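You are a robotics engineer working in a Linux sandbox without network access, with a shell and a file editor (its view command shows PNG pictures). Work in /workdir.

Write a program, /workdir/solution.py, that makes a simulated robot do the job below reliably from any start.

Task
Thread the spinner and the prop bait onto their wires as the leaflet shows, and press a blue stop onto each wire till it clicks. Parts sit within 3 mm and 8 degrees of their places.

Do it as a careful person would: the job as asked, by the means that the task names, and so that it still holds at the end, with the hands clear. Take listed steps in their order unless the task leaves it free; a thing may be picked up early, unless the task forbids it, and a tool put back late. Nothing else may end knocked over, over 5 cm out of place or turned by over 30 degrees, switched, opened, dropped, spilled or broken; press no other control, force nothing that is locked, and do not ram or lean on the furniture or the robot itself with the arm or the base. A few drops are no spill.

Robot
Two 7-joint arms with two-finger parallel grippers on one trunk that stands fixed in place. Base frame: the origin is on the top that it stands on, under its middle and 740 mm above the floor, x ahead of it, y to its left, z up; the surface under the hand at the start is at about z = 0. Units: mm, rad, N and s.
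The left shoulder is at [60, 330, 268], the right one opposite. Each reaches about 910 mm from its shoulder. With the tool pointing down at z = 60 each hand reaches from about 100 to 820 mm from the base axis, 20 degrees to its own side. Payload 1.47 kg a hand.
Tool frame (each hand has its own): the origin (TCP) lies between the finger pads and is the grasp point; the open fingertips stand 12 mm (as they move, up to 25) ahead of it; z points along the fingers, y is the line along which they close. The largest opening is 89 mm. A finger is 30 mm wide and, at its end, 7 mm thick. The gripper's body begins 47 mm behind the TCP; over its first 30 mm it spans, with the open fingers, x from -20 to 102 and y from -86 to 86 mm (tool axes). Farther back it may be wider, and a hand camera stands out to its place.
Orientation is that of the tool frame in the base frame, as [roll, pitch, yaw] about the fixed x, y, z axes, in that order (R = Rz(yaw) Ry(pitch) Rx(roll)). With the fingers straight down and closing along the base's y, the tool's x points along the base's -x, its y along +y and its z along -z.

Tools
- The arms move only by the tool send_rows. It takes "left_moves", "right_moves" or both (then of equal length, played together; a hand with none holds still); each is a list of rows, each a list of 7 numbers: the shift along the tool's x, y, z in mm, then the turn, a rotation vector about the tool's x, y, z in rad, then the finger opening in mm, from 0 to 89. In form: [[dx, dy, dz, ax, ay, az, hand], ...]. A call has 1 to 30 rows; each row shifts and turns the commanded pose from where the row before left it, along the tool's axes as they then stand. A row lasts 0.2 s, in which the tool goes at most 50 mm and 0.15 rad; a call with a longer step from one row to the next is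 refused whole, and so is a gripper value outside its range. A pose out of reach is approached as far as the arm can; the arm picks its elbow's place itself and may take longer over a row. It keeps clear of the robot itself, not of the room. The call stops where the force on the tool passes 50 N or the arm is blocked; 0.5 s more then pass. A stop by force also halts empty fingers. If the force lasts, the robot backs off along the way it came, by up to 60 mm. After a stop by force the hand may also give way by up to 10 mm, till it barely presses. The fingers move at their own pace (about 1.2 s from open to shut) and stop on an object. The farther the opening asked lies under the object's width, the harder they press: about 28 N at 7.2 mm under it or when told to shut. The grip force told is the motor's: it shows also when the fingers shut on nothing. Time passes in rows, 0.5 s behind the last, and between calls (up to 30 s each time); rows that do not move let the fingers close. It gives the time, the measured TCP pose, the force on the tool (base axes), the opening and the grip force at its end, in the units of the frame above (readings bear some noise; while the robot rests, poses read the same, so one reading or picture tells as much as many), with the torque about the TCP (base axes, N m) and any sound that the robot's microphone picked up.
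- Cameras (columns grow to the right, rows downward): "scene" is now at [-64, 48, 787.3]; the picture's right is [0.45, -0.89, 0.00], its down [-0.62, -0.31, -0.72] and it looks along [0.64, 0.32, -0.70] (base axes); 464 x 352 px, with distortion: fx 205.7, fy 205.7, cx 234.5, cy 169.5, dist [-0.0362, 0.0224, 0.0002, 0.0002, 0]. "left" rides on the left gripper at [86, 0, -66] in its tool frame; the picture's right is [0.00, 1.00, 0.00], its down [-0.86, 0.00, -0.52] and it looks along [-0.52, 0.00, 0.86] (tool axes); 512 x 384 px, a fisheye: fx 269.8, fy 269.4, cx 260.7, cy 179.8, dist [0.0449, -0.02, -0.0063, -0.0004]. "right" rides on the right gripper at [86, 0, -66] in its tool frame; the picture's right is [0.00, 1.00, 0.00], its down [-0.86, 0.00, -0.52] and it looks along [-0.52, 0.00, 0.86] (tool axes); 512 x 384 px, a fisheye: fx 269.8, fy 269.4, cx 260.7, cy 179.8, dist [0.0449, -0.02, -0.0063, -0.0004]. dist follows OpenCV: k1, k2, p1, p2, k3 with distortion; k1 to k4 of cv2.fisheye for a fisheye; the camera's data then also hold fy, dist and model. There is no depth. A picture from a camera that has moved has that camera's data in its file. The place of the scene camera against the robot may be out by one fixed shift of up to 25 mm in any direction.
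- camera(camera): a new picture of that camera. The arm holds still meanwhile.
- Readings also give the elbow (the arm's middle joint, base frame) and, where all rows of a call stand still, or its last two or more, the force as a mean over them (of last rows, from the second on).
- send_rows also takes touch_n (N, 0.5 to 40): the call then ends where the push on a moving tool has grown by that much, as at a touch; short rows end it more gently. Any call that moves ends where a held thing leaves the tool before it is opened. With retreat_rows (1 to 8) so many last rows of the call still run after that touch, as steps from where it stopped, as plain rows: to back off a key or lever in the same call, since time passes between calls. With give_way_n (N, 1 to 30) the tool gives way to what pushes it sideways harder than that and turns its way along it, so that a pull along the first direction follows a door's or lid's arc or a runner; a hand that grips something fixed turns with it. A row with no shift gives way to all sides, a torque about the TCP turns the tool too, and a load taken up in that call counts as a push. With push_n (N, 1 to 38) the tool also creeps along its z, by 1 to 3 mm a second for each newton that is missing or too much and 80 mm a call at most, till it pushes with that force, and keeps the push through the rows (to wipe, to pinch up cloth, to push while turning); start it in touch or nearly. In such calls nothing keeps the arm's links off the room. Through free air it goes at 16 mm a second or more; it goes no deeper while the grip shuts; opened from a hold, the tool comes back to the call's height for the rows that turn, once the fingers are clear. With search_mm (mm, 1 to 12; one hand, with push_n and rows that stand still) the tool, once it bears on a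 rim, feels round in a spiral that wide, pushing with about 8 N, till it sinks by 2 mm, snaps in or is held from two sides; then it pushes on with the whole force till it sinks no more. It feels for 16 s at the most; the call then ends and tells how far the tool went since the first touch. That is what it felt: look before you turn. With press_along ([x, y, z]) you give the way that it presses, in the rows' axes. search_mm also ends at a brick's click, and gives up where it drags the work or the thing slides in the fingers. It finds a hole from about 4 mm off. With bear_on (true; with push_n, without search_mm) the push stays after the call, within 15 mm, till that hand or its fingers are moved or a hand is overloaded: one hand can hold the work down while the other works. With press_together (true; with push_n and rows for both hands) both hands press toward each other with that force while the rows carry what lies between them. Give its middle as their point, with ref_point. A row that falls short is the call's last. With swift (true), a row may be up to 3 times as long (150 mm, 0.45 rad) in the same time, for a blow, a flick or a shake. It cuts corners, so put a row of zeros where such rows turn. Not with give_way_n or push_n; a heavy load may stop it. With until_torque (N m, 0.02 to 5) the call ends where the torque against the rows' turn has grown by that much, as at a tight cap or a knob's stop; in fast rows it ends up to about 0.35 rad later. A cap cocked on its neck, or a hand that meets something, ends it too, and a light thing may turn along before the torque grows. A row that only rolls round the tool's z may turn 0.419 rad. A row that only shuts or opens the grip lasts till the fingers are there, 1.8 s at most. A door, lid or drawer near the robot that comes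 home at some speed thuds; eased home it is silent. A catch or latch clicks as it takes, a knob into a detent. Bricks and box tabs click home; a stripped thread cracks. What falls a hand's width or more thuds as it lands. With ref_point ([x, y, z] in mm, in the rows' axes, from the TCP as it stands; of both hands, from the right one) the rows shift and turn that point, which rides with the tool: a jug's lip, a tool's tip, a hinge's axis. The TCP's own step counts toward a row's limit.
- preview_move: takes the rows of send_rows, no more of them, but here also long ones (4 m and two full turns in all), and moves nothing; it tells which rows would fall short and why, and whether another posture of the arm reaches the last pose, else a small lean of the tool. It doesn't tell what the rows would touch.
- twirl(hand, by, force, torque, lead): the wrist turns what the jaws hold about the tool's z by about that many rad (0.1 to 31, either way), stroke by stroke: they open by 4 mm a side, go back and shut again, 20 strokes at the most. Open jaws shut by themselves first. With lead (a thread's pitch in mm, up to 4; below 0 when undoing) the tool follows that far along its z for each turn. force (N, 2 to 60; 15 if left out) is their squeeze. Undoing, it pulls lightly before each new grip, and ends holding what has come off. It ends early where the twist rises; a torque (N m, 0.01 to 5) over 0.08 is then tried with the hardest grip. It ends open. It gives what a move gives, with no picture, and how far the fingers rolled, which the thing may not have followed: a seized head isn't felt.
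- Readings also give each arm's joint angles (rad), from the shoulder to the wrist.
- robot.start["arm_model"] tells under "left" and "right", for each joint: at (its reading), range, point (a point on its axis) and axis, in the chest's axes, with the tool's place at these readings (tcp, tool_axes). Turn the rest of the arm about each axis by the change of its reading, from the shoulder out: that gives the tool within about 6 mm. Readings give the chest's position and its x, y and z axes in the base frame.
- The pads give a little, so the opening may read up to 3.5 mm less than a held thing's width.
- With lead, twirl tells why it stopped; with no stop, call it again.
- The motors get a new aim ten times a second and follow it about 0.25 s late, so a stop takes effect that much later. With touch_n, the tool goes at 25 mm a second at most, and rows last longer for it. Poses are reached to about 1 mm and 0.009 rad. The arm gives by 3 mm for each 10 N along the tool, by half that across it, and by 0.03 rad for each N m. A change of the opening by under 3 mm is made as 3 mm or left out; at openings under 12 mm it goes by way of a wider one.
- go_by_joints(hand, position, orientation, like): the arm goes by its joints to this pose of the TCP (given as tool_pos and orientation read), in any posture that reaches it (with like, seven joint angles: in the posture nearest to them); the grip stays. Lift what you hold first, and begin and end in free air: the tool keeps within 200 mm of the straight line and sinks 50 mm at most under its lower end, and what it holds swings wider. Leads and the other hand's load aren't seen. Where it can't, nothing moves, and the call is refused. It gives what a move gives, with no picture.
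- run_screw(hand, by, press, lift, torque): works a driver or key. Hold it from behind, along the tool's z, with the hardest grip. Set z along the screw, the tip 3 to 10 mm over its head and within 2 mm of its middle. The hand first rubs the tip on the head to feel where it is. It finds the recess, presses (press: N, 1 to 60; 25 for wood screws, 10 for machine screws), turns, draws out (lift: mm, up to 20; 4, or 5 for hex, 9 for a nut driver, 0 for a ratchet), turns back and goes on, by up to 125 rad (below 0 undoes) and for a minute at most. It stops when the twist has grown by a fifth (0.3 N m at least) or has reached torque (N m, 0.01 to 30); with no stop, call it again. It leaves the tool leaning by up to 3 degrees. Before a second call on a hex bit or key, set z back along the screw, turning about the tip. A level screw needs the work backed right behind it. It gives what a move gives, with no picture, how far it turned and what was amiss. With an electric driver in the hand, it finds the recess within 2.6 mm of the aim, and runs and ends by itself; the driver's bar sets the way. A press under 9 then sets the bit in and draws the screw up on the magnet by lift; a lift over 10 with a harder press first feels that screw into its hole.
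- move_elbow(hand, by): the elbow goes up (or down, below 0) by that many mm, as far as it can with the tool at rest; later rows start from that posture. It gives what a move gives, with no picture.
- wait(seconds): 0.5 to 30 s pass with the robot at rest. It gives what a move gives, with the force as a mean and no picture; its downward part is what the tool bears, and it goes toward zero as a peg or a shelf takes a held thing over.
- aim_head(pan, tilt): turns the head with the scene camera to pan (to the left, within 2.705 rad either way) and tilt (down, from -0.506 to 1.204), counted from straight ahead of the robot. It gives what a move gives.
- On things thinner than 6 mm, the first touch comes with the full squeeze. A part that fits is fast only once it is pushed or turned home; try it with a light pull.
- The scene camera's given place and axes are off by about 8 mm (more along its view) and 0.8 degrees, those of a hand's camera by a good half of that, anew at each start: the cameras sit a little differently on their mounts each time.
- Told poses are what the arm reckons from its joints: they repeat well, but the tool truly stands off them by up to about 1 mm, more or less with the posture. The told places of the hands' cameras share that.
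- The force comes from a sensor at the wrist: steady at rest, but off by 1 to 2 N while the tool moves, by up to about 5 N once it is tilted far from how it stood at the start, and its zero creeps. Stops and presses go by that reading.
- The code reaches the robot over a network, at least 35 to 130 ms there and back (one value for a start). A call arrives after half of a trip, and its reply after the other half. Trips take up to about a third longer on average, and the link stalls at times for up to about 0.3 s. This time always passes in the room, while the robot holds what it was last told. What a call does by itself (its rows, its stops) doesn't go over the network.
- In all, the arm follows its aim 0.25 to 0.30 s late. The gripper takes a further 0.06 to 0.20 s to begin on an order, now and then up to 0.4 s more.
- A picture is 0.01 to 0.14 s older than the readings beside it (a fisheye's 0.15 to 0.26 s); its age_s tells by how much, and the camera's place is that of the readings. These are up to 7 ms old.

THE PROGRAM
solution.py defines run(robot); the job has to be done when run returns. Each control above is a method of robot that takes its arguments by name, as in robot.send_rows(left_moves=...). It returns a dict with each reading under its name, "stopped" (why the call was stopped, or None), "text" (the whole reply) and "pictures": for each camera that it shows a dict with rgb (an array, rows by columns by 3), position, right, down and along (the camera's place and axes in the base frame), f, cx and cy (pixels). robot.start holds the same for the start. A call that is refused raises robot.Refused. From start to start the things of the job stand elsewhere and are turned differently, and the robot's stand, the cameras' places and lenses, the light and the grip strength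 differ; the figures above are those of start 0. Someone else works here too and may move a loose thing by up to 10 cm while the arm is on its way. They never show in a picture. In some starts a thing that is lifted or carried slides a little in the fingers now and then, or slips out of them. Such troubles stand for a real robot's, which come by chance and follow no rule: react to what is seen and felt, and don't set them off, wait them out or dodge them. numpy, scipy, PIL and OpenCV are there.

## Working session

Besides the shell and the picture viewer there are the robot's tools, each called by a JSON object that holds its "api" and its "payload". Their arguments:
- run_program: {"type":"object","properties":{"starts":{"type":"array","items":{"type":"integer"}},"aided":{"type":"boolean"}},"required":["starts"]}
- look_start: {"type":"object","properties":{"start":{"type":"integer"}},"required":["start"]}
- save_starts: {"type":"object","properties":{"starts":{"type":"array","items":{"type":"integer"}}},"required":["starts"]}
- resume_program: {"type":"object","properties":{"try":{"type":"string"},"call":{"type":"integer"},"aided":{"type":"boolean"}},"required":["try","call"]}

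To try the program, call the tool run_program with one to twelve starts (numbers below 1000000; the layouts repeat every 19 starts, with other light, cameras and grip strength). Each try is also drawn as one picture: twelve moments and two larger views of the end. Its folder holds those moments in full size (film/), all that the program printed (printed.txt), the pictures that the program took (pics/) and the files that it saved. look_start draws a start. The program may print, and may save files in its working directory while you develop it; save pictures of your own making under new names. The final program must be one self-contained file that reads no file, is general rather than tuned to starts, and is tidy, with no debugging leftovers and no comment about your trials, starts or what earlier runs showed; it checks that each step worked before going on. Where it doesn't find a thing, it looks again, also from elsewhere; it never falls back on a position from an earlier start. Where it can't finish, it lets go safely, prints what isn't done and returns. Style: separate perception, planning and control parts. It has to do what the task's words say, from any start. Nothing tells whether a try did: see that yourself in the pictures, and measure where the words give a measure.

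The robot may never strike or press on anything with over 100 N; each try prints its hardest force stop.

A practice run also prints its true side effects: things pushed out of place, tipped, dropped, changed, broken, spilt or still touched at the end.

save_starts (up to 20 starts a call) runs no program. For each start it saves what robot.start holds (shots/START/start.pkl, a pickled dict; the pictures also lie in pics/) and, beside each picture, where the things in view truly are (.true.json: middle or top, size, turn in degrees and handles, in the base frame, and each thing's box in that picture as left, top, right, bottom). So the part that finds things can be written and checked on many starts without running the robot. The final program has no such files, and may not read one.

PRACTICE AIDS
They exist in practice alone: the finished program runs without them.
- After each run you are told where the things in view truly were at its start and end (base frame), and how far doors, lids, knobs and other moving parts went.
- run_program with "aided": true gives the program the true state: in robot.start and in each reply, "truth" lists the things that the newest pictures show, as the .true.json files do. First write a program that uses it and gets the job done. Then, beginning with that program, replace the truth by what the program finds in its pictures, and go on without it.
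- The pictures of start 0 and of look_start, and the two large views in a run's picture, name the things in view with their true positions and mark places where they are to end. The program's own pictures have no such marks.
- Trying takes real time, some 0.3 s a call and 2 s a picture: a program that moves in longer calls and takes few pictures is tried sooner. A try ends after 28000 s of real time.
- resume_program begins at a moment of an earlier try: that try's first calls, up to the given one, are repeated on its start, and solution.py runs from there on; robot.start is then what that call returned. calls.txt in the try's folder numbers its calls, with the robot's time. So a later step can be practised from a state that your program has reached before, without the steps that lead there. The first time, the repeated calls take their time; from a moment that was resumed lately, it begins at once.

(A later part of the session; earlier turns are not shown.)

```bash
cd /workdir && wc -l src/*.py && cat src/q_job.py
```

```text
   116 src/a_geometry.py
    26 src/b_camera.py
    58 src/c_hand.py
   132 src/d_things.py
   160 src/d_zfixtures.py
   175 src/e_view.py
   157 src/f_fit.py
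    59 src/g_plan.py
   430 src/h_find.py
    75 src/k_kinematics.py
    62 src/l_space.py
   433 src/m_planner.py
   126 src/p_arm.py
   499 src/q_job.py
  2508 total


# Camera places for the survey, as distance and bearing from the left shoulder, with the hand's azimuth.
SURVEY = ((535, 21, 20), (715, 22, 25), (785, 11, 15), (660, 3, 5), (510, 0, 0), (525, -18, -15), (395, -24, -45),
          (340, 5, -45))
SURVEY_HEIGHT = 340.0
SURVEY_SWAYS = (0.0, 0.2, -0.15)
# Where to feel for the wire, ahead and to the left of where it is seen; the camera looks again before each group.
THREADING_OFFSETS = (((0, 0),), ((0, 0), (2.5, 0), (-2.5, 0)), ((0, 2.5), (0, -2.5), (5, 0), (-5, 0)),
                     ((3, 3), (-3, 3), (-3, -3), (3, -3)))
YAW_TOLERANCE = math.radians(4)


class Job:
    def __init__(self, robot):
        self.robot = robot
        self.arm = Arm(robot, "left")
        self.scene = None
        self.steps_left = list(STEPS)
        self.survey_posture = None
        self.failed_grasps = []
        self.carried = None

    def planner(self, but=None):
        return Planner(self.arm.kinematics, self.scene, self.arm.joints, but, self.failed_grasps)

    # ---- getting about ----

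    def park_other_arm(self):
        other = Arm(self.robot, "right")
        x, y, _ = other.kinematics.shoulder + [270, 130, 0]
        high = raised(other.pose, 350.0)
        other.move(high, Pose(np.array([x, y, high.p[2]]), high.R))

    def rise(self):
        if self.arm.aim.p[2] < TRAVEL_HEIGHT - 2:
            self.arm.move(raised(self.arm.aim), step=30)

    def travel(self, pose, posture):
        """Goes up, and over to travelling height above the pose. True if it got there."""
        arm, goal = self.arm, raised(pose)
        self.rise()
        if np.abs(posture - arm.joints).max() < 0.15 and arm.move(goal):
            return True
        for _ in range(3):
            route = self.planner().route(posture)
            if route is None:
                DBG('no route', posture, arm.joints)
            elif all(arm.swing(arm.kinematics.pose(q), q) for q in route[:-1]) and arm.swing(goal, posture):
                return True
            arm.shift(50 * UP)
        return False

    def view_from(self, pose):
        self.arm.move(pose, step=30, rest=2)
        return self.arm.look()

    def views_of(self, place, directions, distance):
        """Views of a place along each of the (azimuth from the arm's, slant) directions that the arm can manage."""
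        views = []
        self.arm.move(raised(self.arm.aim), opening=0)
        for azimuth, slant in directions:
            planner = self.planner()
            stroke = planner.viewing(place, planner.radial(place) + azimuth, slant, distance)
            if stroke and self.travel(stroke.poses[0], stroke.posture):
                views.append(self.view_from(stroke.poses[0]))
        return views

    def wide_views_of(self, place):
        return self.views_of(place * [1, 1, 0], [(1.0, 0.25), (-1.0, 0.25), (0.0, 0.35)], SURVEY_HEIGHT + 20)

    # ---- looking round ----

    def survey_views(self, sway=0.0):
        """Views straight down over all of the bench that the arm reaches; a sway moves them all."""
        arm, poses = self.arm, []
        for distance, bearing, azimuth in SURVEY:
            R = tool_axes(math.radians(azimuth) + 2 * sway, CAMERA_PITCH)
            camera = arm.kinematics.shoulder * [1, 1, 0] + distance * heading(math.radians(bearing) + 0.4 * sway)
            poses.append(Pose(camera + SURVEY_HEIGHT * UP - R @ CAMERA_MOUNT.p, R))
        self.rise()
        if self.scene:
            self.travel(arm.kinematics.pose(self.survey_posture), self.survey_posture)
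            planner = self.planner()
            poses = [pose if planner.space.hand_room(pose, 0) > 15 else raised(pose, 320.0) for pose in poses]
        arm.move(raised(poses[0]), opening=0)
        self.survey_posture = arm.joints
        return [self.view_from(pose) for pose in poses]

    def first_survey(self):
        """Finds out how the camera sits, and what is where."""
        arm, views, finger_views = self.arm, [], []
        for sway in SURVEY_SWAYS:
            views += self.survey_views(sway)
            if not finger_views:
                arm.eye.balance(views)
                finger_views = self.finger_views(views)
                seat_camera(arm.eye, finger_views)
                views = [view.afresh() for view in views]
            self.scene = find_scene(views, finger_views)
            if self.scene:
                self.scene.loose = find_parts([kind for kind, _ in STEPS], views, self.scene)
                self.scene.footprints = self.scene.obstacles()
                DBG_SCENE(self)
                return
        raise Unfinished("the wire holder was not found")

    def finger_views(self, survey):
        """Views of the fingers at three openings, from where the survey showed them against the lightest ground."""
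        def lightness(view):
            return np.percentile(view.grey[190:300, 130:390][view.clear[190:300, 130:390] > 0], 15)

        self.arm.move(max(survey, key=lightness).tool)
        views = []
        for opening in (25, 55, 89):
            self.arm.grip(opening)
            self.arm.move(rest=1)
            views.append(self.arm.look())
        return views

    def missing(self, kind):
        """How many more loose parts of a kind the job needs than are known."""
        return sum(other is kind for other, _ in self.steps_left) - sum(part.kind is kind for part in self.scene.loose)

    def look_for(self, kind, views):
        """Adds the missing parts of this kind to the scene, as far as the views show them. True if they show any."""
        found = find_parts([kind] * self.missing(kind), views, self.scene, self.scene.loose) if views else []
        self.scene.loose += found
        DBG('look for', kind.name, [(part.middle, part.axis) for part in found])
        return bool(found)

    def search(self, kind, near=None):
        """Looks for a missing part round where it was, and then all over the bench. True if it is found."""
        if near is not None and self.look_for(kind, self.wide_views_of(near)):
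            return True
        missing = self.missing(kind)
        for sway in SURVEY_SWAYS:
            views = self.survey_views(sway)
            self.follow_holder(views)
            self.scene.loose = find_parts([other for other, _ in self.steps_left], views, self.scene)
            DBG_SCENE(self)
            if self.missing(kind) < missing:
                return True
        return False

    def follow_holder(self, views):
        """Brings the holder's place up to date. True if the views show it."""
        holder = find_holder_again(self.scene, views)
        DBG('holder', holder and (holder.pose.p - self.scene.holder.pose.p).round(1), holder and round(math.degrees(wrap(holder.yaw - self.scene.holder.yaw)), 1))
        if holder:
            self.scene.holder = holder
        return holder is not None

    def holder_stayed(self, views):
        """Finds the holder again, from elsewhere if these views fail. True if they show it about where it was."""
        before = self.scene.holder
        if self.follow_holder(views):
            distance, angle = before.pose.gap(self.scene.holder.pose)
            return distance < 5 and angle < 0.06
        if not self.follow_holder(self.wide_views_of(before.pose.p)) and not self.follow_holder(self.survey_views()):
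            raise Unfinished("the wire holder was not found again")
        return False

    # ---- picking ----

    def choose(self, kind):
        """Of the loose parts of a kind, the one that is easiest to take."""
        def effort(part):
            failures = sum(norm(tool.p - part.middle) < 45 for tool in self.failed_grasps)
            distance = norm((part.middle - self.arm.kinematics.shoulder)[:2])
            return abs(distance - 560) + 300 * (not part.upright) + 150 * failures

        return min((part for part in self.scene.loose if part.kind is kind), key=effort, default=None)

    def renew(self, part, views):
        """Puts what the views show of a part in its place in the scene. If it has gone, looks for it and gives None."""
        seen = find_again(part, views, self.scene)
        self.scene.loose = [other for other in self.scene.loose if other is not part] + ([seen] if seen else [])
        if seen is None and not self.look_for(part.kind, views[-2:]):
            self.search(part.kind, part.middle)
        return seen

    def reach_for(self, part, wire):
        """Brings the hand over the part. Gives the part as last seen and its grasp, or None to begin afresh."""
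        arm, views, studied = self.arm, [], False
        for _ in range(6):
            planner, grasp = self.planner(part), None
            if studied or part.upright:
                grasp = planner.grasp(part, wire) or (planner.shifting(part) if studied else None)
            if grasp and views:
                distance, angle = arm.aim.gap(grasp.hover)
                if distance < 14 and angle < 0.15 and np.isfinite(planner.follow(arm.joints[None], [grasp.tool])[0]):
                    return part, grasp
            DBG_GRASP(self, part, grasp)
            if grasp and self.travel(grasp.hover, grasp.posture):
                arm.grip(grasp.opening)
                views += [self.view_from(grasp.aside), self.view_from(grasp.hover)]
                DBG('posture drift', (arm.joints - planner.kinematics.solve(grasp.hover.p, grasp.hover.R, grasp.posture)[0][0]).round(2).tolist(), planner.space.arm_room(arm.joints[None]))
            elif grasp:
                self.failed_grasps.append(grasp.tool)
                continue
            elif not studied:
                directions = [(0.0, 0.2)] + [(azimuth, 0.85) for azimuth in (1.5, 0.5, -0.5, -1.5, math.pi)]
                views, studied = views + self.views_of(part.middle, directions, 190.0), True
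            else:
                raise Unfinished("the hand finds no way to take the part")
            part = self.renew(part, views) if views else part
            if part is None:
                break
        return None

    def take(self, part, grasp):
        """Closes on the part and lifts it. True if the hand has got it."""
        arm, near = self.arm, grasp.hover.toward(grasp.tool, 0.3)
        if abs(arm.opening - grasp.opening) > 2:
            arm.grip(grasp.opening)
        if arm.place(near) and not arm.shift(grasp.tool.p - near.p, step=4.0, touch_n=4):
            DBG('touched', arm.pose.p - grasp.tool.p, arm.force)
            arm.shift(1.5 * UP)
        try:
            if arm.pose.p[2] < grasp.tool.p[2] + 3.5 and arm.hold(grasp.width):
                DBG('closed', arm.opening, arm.pose.p - grasp.tool.p)
                miss = (arm.pose.local(grasp.tool.apply(grasp.pad)) - grasp.pad) * [1, 0, 1]
                arm.move(grasp.hover, step=8, rest=2)
                self.scene.loose.remove(part)
                self.carried = replace(grasp, held=grasp.held.shifted(miss), pad=grasp.pad + miss)
                self.check_grip([arm.look()])
                return True
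            DBG('MISSED', arm.opening)
            self.failed_grasps.append(grasp.tool)
        except Slipped:
            pass
        arm.grip(grasp.opening)
        arm.move(grasp.hover, step=10)
        return False

    def check_grip(self, views):
        """Brings the carried part's place in the fingers up to date."""
        grasp = self.carried
        slide = find_slide(grasp.kind, grasp.held, grasp.pad, views)
        self.carried = replace(grasp, held=grasp.held.shifted(slide), pad=grasp.pad + slide)

    def let_go(self):
        self.arm.grip(self.carried.opening)
        self.carried = None

    def set_down(self):
        """Sets the carried part down in the open and adds it to the scene. False if the arm finds no way to."""
        arm, grasp = self.arm, self.carried
        self.rise()
        stroke = self.planner().setting_down(grasp)
        if stroke is None or not self.travel(stroke.poses[0], stroke.posture):
            return False
        arm.move(stroke.poses[0], step=25)
        arm.move(stroke.poses[1].shifted(-2 * UP), step=2.0, touch_n=3)
        part = Part(grasp.kind, arm.pose @ grasp.held)
        DBG('set down', part.middle, part.axis)
        self.let_go()
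        arm.move(stroke.poses[0].shifted(20 * UP), step=10)
        self.scene.loose.append(part)
        return True

    # ---- threading ----

    def line_up(self, wire):
        """Brings the carried part near its wire, and sees just where both are. Gives the plan, or None."""
        arm = self.arm
        for _ in range(4):
            plan = self.planner().threading(self.carried, wire)[0]
            if plan is None:
                break
            DBG('thread plan', round(math.degrees(azimuth_of(facing(plan.lookouts[0])))), round(math.degrees(wrap(plan.yaw - self.scene.holder.yaw))), plan.lowest, plan.posture.round(1))
            distance, angle = arm.aim.gap(plan.lookouts[0])
            close = distance < 130 and angle < 0.1 and arm.aim.p[2] > plan.lookouts[0].p[2] - 5
            if close or self.travel(plan.lookouts[0], plan.posture):
                views, yaw = [self.view_from(pose) for pose in plan.lookouts], self.scene.holder.yaw
                self.check_grip(views)
                if self.holder_stayed(views):
                    return replace(plan, yaw=plan.yaw + wrap(self.scene.holder.yaw - yaw))
        return None

    @property
    def foot_height(self):
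        return (self.arm.pose @ self.carried.held).p[2]

    def lower(self, to, step):
        """Lets the part's foot down to a height, giving way sideways. True if it got there."""
        for _ in range(4):
            before = self.foot_height
            if self.arm.shift((to - before) * UP, step=step, touch_n=6, give_way_n=1) or self.foot_height < to + 2.5:
                return True
            DBG('  stopped at', round(self.foot_height, 1), self.arm.force)
            if before - self.foot_height < 0.8:
                break
            step = 1.0
        return False

    def wriggle(self):
        """Small circles while bearing down lightly, to get past the step at the bottom of the bore's mouth."""
        start = self.arm.aim
        circles = [start.shifted(1.5 * heading(i * math.pi / 3) - 0.2 * i * UP) for i in range(13)]
        self.arm.move(*circles, start.shifted(-2.6 * UP), touch_n=7)
        DBG('  wriggled to', round(self.foot_height, 1), self.arm.force)

    def feels_wire(self):
        """Whether a small step along the jaws' line meets the wire, as it does only within the bore."""
        arm = self.arm
        arm.move(rest=2)
        start, along = arm.aim, arm.aim.R[:, 1]
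        for side in (1, -1):
            before = arm.force
            arm.move(start.shifted(2.4 * side * along), step=1.2, rest=2)
            push = (before - arm.force) @ along * side
            arm.move(start, rest=2)
            DBG('  feel', round(push, 1))
            if push > 1.3:
                return True
        return False

    def enter(self, plan, wire, offset):
        """One try at getting the wire into the bore. Leaves the part on the wire (True) or over it."""
        arm, grasp, holder = self.arm, self.carried, self.scene.holder
        over = self.planner().over_wires(grasp, wire, plan.yaw).shifted(offset)
        arm.move(over, step=20)
        if arm.place(holding(grasp.held, holder.on_wire(wire, wire.tip + 9), plan.yaw).shifted(offset)):
            depth = wire.tip - STOP_DEPTH - 1 if grasp.kind is STOP else max(plan.lowest + 1, wire.tip - 14)
            passed = self.lower(depth, 1.0)
            if not passed and self.foot_height < wire.tip - 1.2:
                self.wriggle()
                passed = self.lower(depth, 1.0)
            DBG('enter', passed, ((arm.pose @ grasp.held).p - holder.on_wire(wire, wire.tip)).round(1), arm.force)
            inside = passed or self.foot_height < wire.tip - 4.5
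            if inside and (grasp.kind is STOP or not passed):
                arm.shift(1.5 * UP)
            if inside and self.feels_wire():
                return True
        arm.shift((over.p[2] - arm.aim.p[2]) * UP, step=8)
        return False

    def thread(self, wire):
        """Threads the carried part and lets go of it. Gives the plan that it went by, or None if it still holds it."""
        arm, kind = self.arm, self.carried.kind
        arm.sounds.clear()
        for offsets in THREADING_OFFSETS:
            plan = self.line_up(wire)
            if plan is None:
                return None
            ahead = facing(arm.aim)
            if any(self.enter(plan, wire, x * ahead + y * np.cross(UP, ahead)) for x, y in offsets):
                break
        else:
            return None
        seat = self.scene.seat(kind, wire)
        if kind is not STOP and self.lower(plan.lowest + 3, 4.0) and plan.lowest < seat + 1:
            arm.shift((seat - 3 - self.foot_height) * UP, step=1.0, touch_n=3, give_way_n=1)
        DBG('seated', round(self.foot_height - seat, 1), arm.force)
        clear = plan.lookouts[0].p[2] - arm.aim.p[2]
        self.let_go()
        arm.shift(clear * UP, step=15)
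        return plan

    # ---- on the wire ----

    def views_of_stack(self, wire, height):
        return self.views_of(self.scene.holder.on_wire(wire, height), [(1.0, 0.55), (-1.0, 0.55)], 200.0)

    def sits(self, kind, wire, views):
        """Whether the part is seen on its seat, in these views or from elsewhere. If so, it joins the stack."""
        for _ in range(2):
            views = views or self.views_of_stack(wire, self.scene.seat(kind, wire))
            self.follow_holder(views)
            part = find_on_wire(kind, wire, self.scene, views)
            if part:
                self.scene.stacks[wire].append(replace(part, pose=self.scene.holder.pose.inverse() @ part.pose))
                return True
            views = []
        return False

    def straighten(self, wire):
        """Turns the top part about its wire until it points as the leaflet shows."""
        arm, stack = self.arm, self.scene.stacks[wire]
        for _ in range(4):
            kind, part = stack[-1].kind, self.scene.threaded([wire])[-1]
            askew = wrap(stack[-1].yaw, kind.yaw_period)
            DBG('askew', round(math.degrees(askew), 1))
            stroke = abs(askew) > YAW_TOLERANCE and self.planner(stack[-1]).turning(part, -askew)
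            if not stroke or not self.travel(stroke.poses[0], stroke.posture):
                return
            above, *arc = stroke.poses
            DBG('turning', round(math.degrees(azimuth_of(facing(above)))), round(math.degrees(azimuth_of(facing(arc[-1])))), round(math.degrees(math.asin(above.R[2, 0]))), above.local(part.pose.p + 25 * UP))
            arm.grip(kind.grip_width + TURNING_SLACK)
            if not self.holder_stayed([self.view_from(raised(above, PROP_BAIT.tip + 45).shifted(-40 * facing(above)))]):
                continue
            moved = self.scene.threaded([wire])[-1].pose.p - part.pose.p
            arm.move(raised(above, arm.aim.p[2]).shifted(moved))
            arm.move(above.shifted(moved + 6 * UP), step=5.0, touch_n=4)
            if arm.place(above.shifted(moved)) and arm.shift(arc[0].p - above.p, step=3.0, touch_n=3):
                arm.grip(0)
                DBG('  holds', arm.opening, arm.force)
                bias = arm.aim.p - arc[0].p
                arm.move(*[pose.shifted(bias + 0.8 * UP) for pose in arc], step=2.0, touch_n=4)
                DBG('  turned', arm.pose.gap(arc[-1]), arm.force)
                arm.grip(kind.grip_width + TURNING_SLACK)
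            arm.move(raised(arm.aim, PROP_BAIT.tip + 45), step=12)
            top = stack.pop()
            if not self.sits(kind, wire, []):
                stack.append(top)

    def press_stop(self, wire):
        """Presses the stop with the shut fingertips until it clicks."""
        arm = self.arm
        for _ in range(4):
            if any("snap" in sound or "click" in sound for sound in arm.sounds):
                return
            stroke = self.planner().pressing(wire)
            arm.move(raised(arm.aim), opening=0)
            if not (stroke and self.travel(stroke.poses[0], stroke.posture)
                    and self.holder_stayed([self.view_from(pose) for pose in stroke.poses[:2]])):
                continue
            top = self.scene.holder.on_wire(wire, wire.tip - STOP_DEPTH + STOP.height + tip_reach(0))
            arm.move(stroke.poses[2])
            arm.place(Pose(top + 9 * UP, arm.aim.R))
            arm.sounds.clear()
            free = arm.force[2]
            arm.shift(-14 * UP, step=1.0, touch_n=5)
            DBG('press touch', arm.pose.p - top, arm.force)
            for _ in range(12):
                if arm.sounds or arm.force[2] - free > 33 or arm.pose.p[2] < top[2] - 4:
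                    break
                arm.shift(-1.5 * UP, rest=2)
                DBG('press', arm.pose.p - top, arm.force)
            arm.move(stroke.poses[2], step=6)
        raise Unfinished("the stop did not click")

    # ---- the steps ----

    def bring(self, kind, wire):
        """One try at getting a part of this kind onto the wire. True if it sits there."""
        part = self.choose(kind)
        if part is None:
            if not self.search(kind):
                raise Unfinished("the part was not found")
            return False
        reached = self.reach_for(part, wire)
        if not reached or not self.take(*reached):
            return False
        try:
            plan = self.carried.threads and self.thread(wire)
            if not plan:
                self.failed_grasps.append(self.carried.tool)
                if not self.set_down():
                    raise Unfinished("the part could neither be threaded nor set down")
                return False
        except Slipped:
            place, plan = self.arm.pose.p, None
            self.let_go()
            self.rise()
            if norm((place - self.scene.holder.on_wire(wire, 0))[:2]) > 35:
                self.search(kind, place)
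                return False
        if self.sits(kind, wire, [self.view_from(pose) for pose in plan.lookouts] if plan else []):
            return True
        self.search(kind, self.scene.holder.on_wire(wire, 0))
        return False

    def do_step(self, kind, wire):
        if not any(self.bring(kind, wire) for _ in range(12)):
            raise Unfinished("the part could not be brought onto its wire")
        if kind.yaw_period:
            self.straighten(wire)
        if kind is STOP:
            self.press_stop(wire)

    def wind_up(self):
        """Leaves the hand empty and clear of everything."""
        try:
            if self.carried and not self.set_down():
                self.let_go()
        except Slipped:
            self.let_go()
        self.rise()

    def run(self):
        try:
            self.park_other_arm()
            self.first_survey()
            while self.steps_left:
                DBG('=====', self.steps_left[0][0].name, self.steps_left[0][1].name, self.arm.reading["time"])
                self.do_step(*self.steps_left[0])
                self.steps_left.pop(0)
            print("Both lures are threaded, and both stops clicked.")
        except (Unfinished, Slipped, self.robot.Refused) as reason:
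            left = ", ".join(f"{kind.name} on the {wire.name}" for kind, wire in self.steps_left)
            print(f"Not done: {left}. Stopped because {reason}.")
        self.wind_up()


def run(robot):
    Job(robot).run()
```

```bash
cd /workdir && cat src/m_planner.py
```

```text
TRAVEL_HEIGHT = 270.0
BORE_LEAN = math.radians(46)        # at this lean the camera looks straight down the bore of a held part
FLOOR_GAP = 1.7                     # between the fingers and what the part rests on
PAD_POINT = np.array([-10.0, 0.0, 20.0])        # about where a held part is, in the tool frame
TURNING_SLACK = 16.0                # by which the jaws open wider than a threaded part that is to be turned
# Beyond these angles the joints near their ends or wind the arm up; leaning back further, the elbow meets the trunk.
EASY_ANGLES = np.array([(-1.7, -0.8, -1.4, 0.0, -2.3, -2.0, -2.7), (1.7, 1.5, 1.4, 2.7, 2.3, 2.0, 2.7)])
SHOULDER_LIMIT = -1.08


def raised(pose, z=TRAVEL_HEIGHT):
    return Pose(np.array([pose.p[0], pose.p[1], max(z, pose.p[2])]), pose.R)


def facing(tool):
    """The level direction toward the camera's side of the hand."""
    return unit(np.cross(UP, tool.R[:, 1]) * [1, 1, 0])


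def lean_of(tool):
    return math.atan2(tool.R[2, 0], -tool.R[2, 2])


def holding(held, foot, yaw):
    """The tool pose that holds a part upright with its foot there."""
    return Pose(foot, turn(UP * yaw)) @ held.inverse()


def spun(pose, centre, angle):
    """The pose turned about the plumb line through the centre."""
    R = turn(UP * angle)
    return Pose(centre + R @ (pose.p - centre), R @ pose.R)


def lowest_finger(tool, opening):
    return tool.apply(box_corners(finger_boxes(opening)).reshape(-1, 3))[:, 2].min()


def cheapest(candidates, appraise, tries=30):
    """The best plan from (least cost, candidate) pairs, and its cost. appraise gives (further cost, plan or None)."""
    best, best_cost = None, math.inf
    for cost, candidate in sorted(candidates, key=lambda pair: pair[0]):
        if cost >= best_cost - 0.4 or tries <= 0:
            break
        result = appraise(candidate)
        if result and result[1] is not None and cost + result[0] < best_cost:
            best, best_cost = result[1], cost + result[0]
        if result and best is not None:
            tries -= 1 if result[1] is None else 6
    return best, best_cost


@dataclass(frozen=True)
class Grasp:
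    kind: Kind
    tool: Pose
    held: Pose              # the part in the tool frame
    pad: np.ndarray         # where the pads touch it, in the tool frame
    width: float
    opening: float
    threads: bool = True    # else it only serves to set the part down somewhere better
    hover: Pose = None
    aside: Pose = None      # a second place to look from
    posture: np.ndarray = None


@dataclass(frozen=True)
class Stroke:
    """Tool poses to go through, after any from which to look, starting from a posture at travelling height."""
    poses: tuple
    posture: np.ndarray
    lookouts: tuple = ()


@dataclass(frozen=True)
class Threading:
    yaw: float              # of the part
    lowest: float           # how far down the hand can carry the part's foot
    stroke: Stroke


@dataclass
class Setbacks:
    """What has not worked so far, so that the next plan is another one."""
    grasps: list = field(default_factory=list)
    postures: list = field(default_factory=list)

    def count(self, tool):
        return sum(other.gap(tool)[0] < 45 and other.gap(tool)[1] < 0.4 for other in self.grasps)

    def shuns(self, q):
        return (np.abs(q[:, None] - np.reshape(self.postures, (-1, 7))).max(2) < 0.2).any(1)


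class Planner:
    """Chooses poses and postures that the arm reaches and that keep it clear of what is on the bench."""

    def __init__(self, kinematics, scene, joints, setbacks, but=None):
        self.kinematics, self.scene, self.joints, self.setbacks = kinematics, scene, joints, setbacks
        self.space = Space(kinematics, scene.obstacles(but))
        self.tool = kinematics.pose(joints)

    # ---- the arm ----

    def radial(self, place):
        return azimuth_of(place - self.kinematics.shoulder)

    def off_radial(self, tool):
        return abs(wrap(azimuth_of(facing(tool)) - self.radial(tool.p)))

    def follow(self, q, poses):
        """For each posture, the cost of going on from it through the poses; infinite where the arm cannot."""
        kinematics, cost, live = self.kinematics, np.zeros(len(q)), np.arange(len(q))
        for pose in poses:
            if not len(q):
                break
            previous, (q, good) = q, kinematics.solve(pose.p, pose.R, q, 25, 0.1)
            room = self.space.arm_room(q)
            strain = (15 * np.maximum(0, 0.2 - kinematics.dexterity(q)) + np.maximum(0, 35 - room) / 8
                      + np.maximum(0, 520 - kinematics.chain(q)[0][:, 3, 2]) / 150
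                      + 1.5 * np.abs(q - np.clip(q, *EASY_ANGLES)).sum(1))
            good &= (room > 12) & (np.abs(q - previous).max(1) < 1.3) & (q[:, 1] > SHOULDER_LIMIT)
            cost[live] += np.where(good, (strain + 0.3 * np.abs(q - previous).sum(1)) / math.sqrt(len(poses)), np.inf)
            live, q = live[good], q[good]
        return cost

    def posture(self, poses):
        """(cost, posture or None): the best one over the first pose from which the arm can go through them all."""
        kinematics, high = self.kinematics, raised(poses[0])
        if not all(kinematics.may_reach(pose) for pose in poses):
            return 0.0, None
        q, good = kinematics.solve(high.p, high.R, np.vstack([self.joints, kinematics.seeds(high.p)]), 40, 0.2)
        q = q[good & ~self.setbacks.shuns(q)]
        q = q[np.unique(np.round(q / 0.25), axis=0, return_index=True)[1]]
        cost = 0.15 * np.abs(q - self.joints).sum(1) + self.follow(q, (high, high.toward(poses[0], 0.6)) + tuple(poses))
        return (float(cost.min()), q[cost.argmin()]) if np.isfinite(cost).any() else (0.0, None)

    def stroke(self, poses, lookouts=()):
        cost, posture = self.posture(tuple(lookouts) + tuple(poses))
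        return cost, None if posture is None else Stroke(tuple(poses), posture, tuple(lookouts))

    def route(self, posture, stride):
        """Postures to go by up to this one, or None. They keep the hand high and leave out the arm's dead spots."""
        kinematics = self.kinematics
        distance = norm(kinematics.pose(posture).p - self.tool.p)
        count = int(max(np.abs(posture - self.joints).max() / 0.7, distance / stride)) + 1
        for lift, straight in itertools.product((0, 50, 110, 180), (True, False)):
            even = np.linspace(self.joints, posture, count + 1 + (lift > 0))
            _, _, p, R = kinematics.chain(even)
            places = np.linspace(p[0], p[-1], len(p)) if straight else p
            places[:, 2] = np.maximum(places[:, 2], TRAVEL_HEIGHT + lift)
            q = kinematics.solve(places, R, even, 25, 0.15)[0]
            q = np.vstack([even[0], q[1:-1][((kinematics.dexterity(q) > 0.15) & ~self.setbacks.shuns(q))[1:-1]], even[-1]])
            fine = np.vstack([np.linspace(a, b, 9)[1:] for a, b in zip(q, q[1:])])
            tools = [Pose(*pose) for pose in zip(*kinematics.chain(fine)[2:])]
            if (np.abs(np.diff(q, axis=0)).max() < 1.7 and self.space.arm_room(fine).min() > 12
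                    and fine[:, 1].min() > min(SHOULDER_LIMIT, self.joints[1]) - 0.05
                    and all(tool.p[2] > TRAVEL_HEIGHT - 22 and self.space.hand_room(tool, 40) > 10 for tool in tools)):
                return q[1:]
        return None

    def way_room(self, a, b, opening):
        count = int(norm(b.p - a.p) / 14) + 2
        return min(self.space.hand_room(a.toward(b, share), opening) for share in np.linspace(0, 1, count))

    # ---- picking ----

    @staticmethod
    def pad_points(R, height, width, opening):
        """Places on the pads for the part that keep the fingers off the floor, each with its margin to the edge."""
        slope_x, slope_y, slope_z = R[2]
        spare = height - FLOOR_GAP - abs(slope_y) * (opening / 2 + 7)
        even = min(7.5, spare / (abs(slope_x) - slope_z))
        for x, most in ((even - 15, 7.5), (-4.0, 7.5), (15 - even, 7.5), (-10.0, 5.0), (-11.9, 3.1), (11.9, 3.1)):
            depth = min(most, (spare - PAD_HALF_WIDTH * abs(slope_x) - x * slope_x) / -slope_z)
            margin = min(depth, PAD_HALF_WIDTH - abs(x))
            if margin > 2.7:
                yield margin, np.array([x, 0.0, tip_reach(width) - depth])

    def _grasps(self, part, pose, point, R, width, cost):
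        """(cost, grasp) for the ways to take the part at this point with these tool axes."""
        if R[2, 2] > -0.4 or not self.kinematics.may_reach(Pose(point - 20 * R[:, 2], R), 12.0):
            return
        rough = Pose(point, R)
        nearby = norm((self.tool.p - point)[:2]) < 35 and self.tool.p[2] < TRAVEL_HEIGHT - 30
        cost += 1.5 * (ramp(self.tool.gap(rough)[1], 0.1, 0.35) if nearby else 1.0) + 2.5 * self.setbacks.count(rough)
        cost += 1.2 * self.off_radial(rough) * math.hypot(R[0, 2], R[1, 2]) + 2 * abs(R[2, 1])
        height = point[2] - part.skin[:, 2].min()
        for slack, slack_cost in ((14, 0.0), (7, 0.7)):
            for margin, pad in self.pad_points(R, height, width, width + slack):
                tool = Pose(point - R @ pad, R)
                yield (cost + slack_cost + 0.25 * (7.5 - margin) + 0.02 * (pad[0] + PAD_HALF_WIDTH),
                       Grasp(part.kind, tool, tool.inverse() @ pose, pad, width, width + slack))

    def _fits(self, grasp):
        """Whether the fingers find room, and meet the part nowhere but between their pads."""
        return (self.space.hand_room(grasp.tool, grasp.opening) > 0.9
                and box_distance(grasp.held.apply(grasp.kind.skin), finger_boxes(grasp.width + 2)).min() > -0.5)

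    def _ways_in(self, grasp):
        """(room, hover) for the ways to bring the open fingers round the part: straight down, or along themselves."""
        tool, opening = grasp.tool, grasp.opening
        part = Part(grasp.kind, tool @ grasp.held)
        rise = max(35.0, part.skin[:, 2].max() + 16 - lowest_finger(tool, opening))
        for way in [UP] + [tool.R[:, 2] / tool.R[2, 2]] * (not grasp.threads):
            hover = tool.shifted(rise * way)
            passing = min(box_distance(tool.toward(hover, share).local(part.skin), finger_boxes(opening)).min()
                          for share in (0.15, 0.35, 0.6))
            yield min(self.way_room(tool.shifted(4 * way), hover, opening), passing + 2,
                      self.way_room(hover, raised(hover), opening) - 2), hover

    def _approach(self, grasp, out_of_reach):
        """(cost, the grasp with its way in or None), or nothing where the hand has no room."""
        tool, opening, key = grasp.tool, grasp.opening, np.round(grasp.tool.R, 2).tobytes()
        if out_of_reach.count(key) > 1 or not self._fits(grasp):
            return None
        room, hover = next((way for way in self._ways_in(grasp) if way[0] > 1.2), (0.0, None))
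        if hover is None:
            return None
        for offset in (-55 * facing(tool), 50 * tool.R[:, 1], -50 * tool.R[:, 1], 45 * UP):
            aside = hover.shifted(offset + 15 * UP)
            if min(self.way_room(raised(hover), aside, opening), self.way_room(aside, hover, opening)) > 5:
                cost, posture = self.posture((hover, aside, tool))
                if posture is not None:
                    return cost + 0.5 * max(0.0, 5.5 - room), replace(grasp, hover=hover, aside=aside, posture=posture)
                if self.posture((hover, tool))[1] is None:
                    break
        out_of_reach.append(key)
        return 0.0, None

    def at_hand(self, grasp):
        """Whether the hand hovers so near that it can go on to the grasp from where it is."""
        distance, angle = self.tool.gap(grasp.hover)
        return (distance < 25 and angle < 0.35 and self.way_room(self.tool, grasp.hover, grasp.opening) > 1
                and np.isfinite(self.follow(self.joints[None], (grasp.hover, grasp.tool))[0]))

    def grasp(self, part, wire):
        """A grasp from which the part can be threaded, or None."""
        kind, candidates, threadings, out_of_reach = part.kind, [], {}, []
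        for pose in part.both_ways:
            reference = -UP if abs(part.axis[2]) < 0.6 else part.middle - self.kinematics.shoulder
            spins = azimuth_of(pose.R.T @ reference) + np.arange(24) * math.pi / 12
            for spin, lean, (rank, height) in itertools.product(
                    (0.0, math.pi) if kind.winged else spins, np.radians((10, 22, 34, 46, 58, 70, 80, 90, 100)),
                    enumerate(kind.grip_heights)):
                candidates += self._grasps(part, pose, pose.apply(height * UP), pose.R @ tool_axes(spin, lean),
                                           kind.grip_width, 4 * abs(lean - BORE_LEAN) + 0.6 * rank)

        def appraise(grasp):
            result = self._approach(grasp, out_of_reach)
            if result is None or result[1] is None:
                return result
            key = np.round(np.append(grasp.held.R if kind.yaw_period else grasp.held.R[:, 2], grasp.pad / 40), 1)
            if key.tobytes() not in threadings:
                threadings[key.tobytes()] = self.threading(grasp, wire)
            threading, cost = threadings[key.tobytes()]
            return result[0] + cost, result[1] if threading else None

        return cheapest(candidates, appraise, 40 if kind.yaw_period else 24)[0]

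    @staticmethod
    def _pinch(part, point, R):
        """Where jaws with these axes meet the part round this point: the middle, the width, and how skew they grip."""
        local = (part.skin - point) @ R
        local = local[(np.abs(local[:, 0]) < PAD_HALF_WIDTH) & (local[:, 2] < 6)]
        low, high = local[:, 1].min(), local[:, 1].max()
        a, b = local[local[:, 1] < low + 0.6].mean(0), local[local[:, 1] > high - 0.6].mean(0)
        middle = (a + b) / 2
        return point + R[:, 1] * (low + high) / 2, high - low, (norm((b - a)[::2]) + norm(middle[::2])) / (high - low)

    def shifting(self, part):
        """Any grasp that lifts the part, so that it can be set down somewhere better; or None."""
        kind, candidates, out_of_reach = part.kind, [], []
        first = part.yaw if kind.winged else azimuth_of(part.axis) if abs(part.axis[2]) < 0.6 else self.radial(part.middle)
        points = [part.pose.apply(height * UP) for height in dict.fromkeys(kind.grip_heights + (kind.height / 2,))]
        for azimuth, lean, point in itertools.product(
                first + np.arange(24) * math.pi / 12, np.radians(range(-24, 61, 12)), points):
            R = tool_axes(azimuth, lean)
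            middle, width, skew = self._pinch(part, point, R)
            if skew < 1.0 and width < 65:
                cost = 4 * skew + (5 * (1 - lean) if part.inverted else abs(lean - 0.3))
                candidates += [(cost, replace(grasp, threads=False))
                               for cost, grasp in self._grasps(part, part.pose, middle, R, width, cost)]
        return cheapest(candidates, lambda grasp: self._approach(grasp, out_of_reach), 18)[0]

    def free_places(self):
        """(cost, place) for open places on the bench that the arm reaches with ease."""
        shoulder = self.kinematics.shoulder * [1, 1, 0]
        places = np.array([shoulder + distance * heading(azimuth) for distance in range(380, 661, 20)
                           for azimuth in np.arange(-0.8, 0.8, 0.04)])
        places = places[self.scene.well_on_bench(places)]
        room = np.minimum(cKDTree(self.space.coarse[:, :2]).query(places[:, :2])[0], 70)
        costs = (70 - room) / 8 + np.abs(np.linalg.norm(places - shoulder, axis=1) - 500) / 100
        chosen = []
        for i in np.argsort(costs):
            if len(chosen) < 8 and room[i] > 30 and all(norm(places[i] - other) > 40 for _, other in chosen):
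                chosen.append((costs[i], places[i]))
        return chosen

    def setting_down(self, grasp):
        """A stroke that sets the held part down in the open, as it was found or, if on its head, on its side."""
        inverted = Part(grasp.kind, grasp.tool @ grasp.held).inverted
        first = tool_axes(azimuth_of(facing(grasp.tool)), -0.1) if inverted else grasp.tool.R
        candidates = []
        for (cost, place), angle in itertools.product(self.free_places(), np.arange(12) * math.pi / 6):
            tool = Pose(np.zeros(3), turn(UP * angle) @ first)
            part = Part(grasp.kind, tool @ grasp.held)
            low = min(part.skin[:, 2].min(), lowest_finger(tool, grasp.opening) - 1.0)
            tool = tool.shifted(place - part.middle * [1, 1, 0] - low * UP)
            outward = max(pose.R[:, 2] @ heading(self.radial(place)) for pose in part.both_ways)
            candidates.append((cost - 2 * outward + self.off_radial(tool) * math.hypot(*tool.R[:2, 2]), tool))

        def appraise(tool):
            if self.way_room(tool, raised(tool), grasp.opening) > 4:
                return self.stroke((tool.shifted(20 * UP), tool))
            return None

        return cheapest(candidates, appraise, 12)[0]

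    # ---- threading ----

    def lookouts(self, tool, opening):
        """Two poses beside this one to see the holder from, with wood behind a held part if that can be; or none."""
        holder, leaflet, options, chosen = self.scene.holder, self.scene.leaflet, [], []
        lean = min(lean_of(tool), BORE_LEAN + 0.06)
        R = tool_axes(azimuth_of(facing(tool)), lean)
        base = Pose(tool.apply(PAD_POINT) - R @ PAD_POINT + 15 * (lean_of(tool) - lean) * UP, R)
        for back, side in itertools.product((70, 45, 100, 10), (50, -50, 75, -75)):
            pose = base.shifted(side * R[:, 1] - (back + 120 * (lean - BORE_LEAN)) * facing(tool))
            eye, pad = pose.apply(CAMERA_MOUNT.p), pose.apply(PAD_POINT)
            behind = eye + (pad - eye) * (eye[2] - holder.TOP) / max(eye[2] - pad[2], 30)
            grey = holder.covers(behind, 24) or (leaflet and leaflet.pose.local(behind)[1] > -24)
            options.append((bool(grey), len(options), side, pose))
        for _, _, side, pose in sorted(options, key=lambda entry: entry[:2]):
            if all(side * other < 0 for other, _ in chosen) and min(
                    self.way_room(pose, tool, opening), self.way_room(pose, raised(pose), opening)) > 6:
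                chosen.append((side, pose))
        return tuple(pose for _, pose in reversed(chosen)) if len(chosen) == 2 else ()

    def over_wires(self, grasp, wire, yaw):
        """The tool pose that holds the part over its wire, clear of both tips."""
        hang = -min(grasp.kind.outline[:, 2].min(), lowest_finger(grasp.held.inverse(), grasp.width), 0.0)
        return holding(grasp.held, self.scene.holder.on_wire(wire, PROP_BAIT.tip + hang + 16), yaw)

    def threading(self, grasp, wire):
        """(plan or None, cost) for bringing a held part down its wire."""
        kind, held, holder = grasp.kind, grasp.held, self.scene.holder
        seat, candidates = self.scene.seat(kind, wire), []
        for yaw in holder.yaw + np.arange(24) * math.pi / 12:
            askew = abs(wrap(yaw - holder.yaw, kind.yaw_period)) if kind.yaw_period else 0.0
            over = self.over_wires(grasp, wire, yaw)
            candidates.append((1.8 * (askew > 0.1) + 0.3 * askew + 0.7 * self.off_radial(over), (yaw, over)))

        def appraise(candidate):
            (yaw, over), lowest = candidate, math.inf
            if not self.kinematics.may_reach(over):
                return None
            for z in np.linspace(wire.tip + 10, seat, int((wire.tip + 10 - seat) / 4) + 2):
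                tool = holding(held, holder.on_wire(wire, z), yaw)
                if self.space.palm_room(tool, grasp.opening) < 4 or min(
                        self.space.finger_room(tool, width) for width in (grasp.width, grasp.opening)) < 0.4:
                    break
                lowest = z
            lookouts = self.lookouts(over, grasp.opening) if lowest < max(seat, wire.tip - 14) + 1 else ()
            if not lookouts:
                return None
            for z in dict.fromkeys((lowest, max(lowest, wire.tip - 30))):
                cost, stroke = self.stroke((over, holding(held, holder.on_wire(wire, z), yaw)), lookouts)
                if stroke:
                    return cost + (z - seat) / (25 if kind.yaw_period else 50), Threading(yaw, z, stroke)
            return 0.0, None

        return cheapest(candidates, appraise, 20)

    def turning(self, part, by):
        """A stroke that comes down on a threaded part and turns it by that much, or as far as it can; or None."""
        kind, candidates = part.kind, []
        point, opening = part.pose.apply(kind.grip_heights[0] * UP), kind.grip_width + TURNING_SLACK
        other_way = by - math.copysign(kind.yaw_period, by)
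        for spin, lean, x, (angle, cost) in itertools.product(
                np.arange(0, 6.2, math.pi if kind.winged else math.pi / 6), np.radians((0, 15, 30, 46, 58)),
                (-10.5, 0, 10.5), ((by, 0), (other_way, abs(other_way) - abs(by)), (by / 2, 3), (by / 4, 6))):
            R, pad = part.pose.R @ tool_axes(spin, lean), np.array([x, 0, tip_reach(kind.grip_width) - 4])
            tool = Pose(point - R @ pad, R)
            grasp = Grasp(kind, tool, tool.inverse() @ part.pose, pad, kind.grip_width, opening)
            candidates.append((cost + self.off_radial(spun(tool, point, angle / 2)) * math.sin(lean), (grasp, angle)))

        def appraise(candidate):
            grasp, angle = candidate
            arc = [spun(grasp.tool, point, a) for a in np.linspace(0, angle, int(abs(angle) / 0.25) + 2)]
            if not (self._fits(grasp) and all(self.space.hand_room(tool, grasp.width) > 0.3 for tool in arc)
                    and all(self.space.palm_room(tool, opening) > 5 for tool in arc)
                    and all(self.way_room(tool, raised(tool), opening) > 2.5 for tool in (arc[0], arc[-1]))):
                return None
            over = arc[0].shifted((PROP_BAIT.tip + 22 - lowest_finger(arc[0], opening)) * UP)
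            lookouts = self.lookouts(over, opening)
            return self.stroke([over] + arc, lookouts) if lookouts else None

        return cheapest(candidates, appraise, 14)[0]

    def pressing(self, wire):
        """A stroke that brings the shut fingertips straight down on the wire's stop, or None."""
        top = self.scene.holder.on_wire(wire, PROP_BAIT.tip + STOP.height + 8 + tip_reach(0))

        def appraise(azimuth):
            over = Pose(top, tool_axes(azimuth, 0.0))
            lookouts = self.lookouts(over, 0)
            return self.stroke((over, over.shifted(-35 * UP)), lookouts) if lookouts else None

        return cheapest([(0.4 * abs(a), self.radial(top) + a) for a in np.arange(-3, 3.1, 0.5)], appraise)[0]

    # ---- looking ----

    def viewing(self, place, azimuth, slant, distance):
        """A stroke to where the camera sees the place from this far, about along the azimuth and so far off plumb."""
        def appraise(pose):
            if lowest_finger(pose, 0) < 22 or self.way_room(pose, raised(pose), 0) < 12:
                return None
            return self.stroke((pose,))

        candidates = []
        for (swing, steeper, cost), turn_by, lean in itertools.product(
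                ((0, 0, 0), (0.4, 0, 2), (-0.4, 0, 2), (0, 0.3, 3)), np.arange(-6, 6) * math.pi / 6,
                np.radians((-15, 0, 15, 31, 46, 60))):
            R = tool_axes(azimuth + swing + turn_by, lean)
            toward_camera = math.cos(slant - steeper) * UP - math.sin(slant - steeper) * heading(azimuth + swing)
            pose = Pose(place + distance * toward_camera - R @ CAMERA_MOUNT.p, R)
            x, y, z = unit((pose @ CAMERA_MOUNT).local(place))
            if z > 0.73 and -0.45 < y < (0.02 if abs(x) < 0.3 else 0.3):
                candidates.append((cost + 4 * (1 - z) + self.off_radial(pose) * math.sin(abs(lean)), pose))
        return cheapest(candidates, appraise, 12)[0]
```

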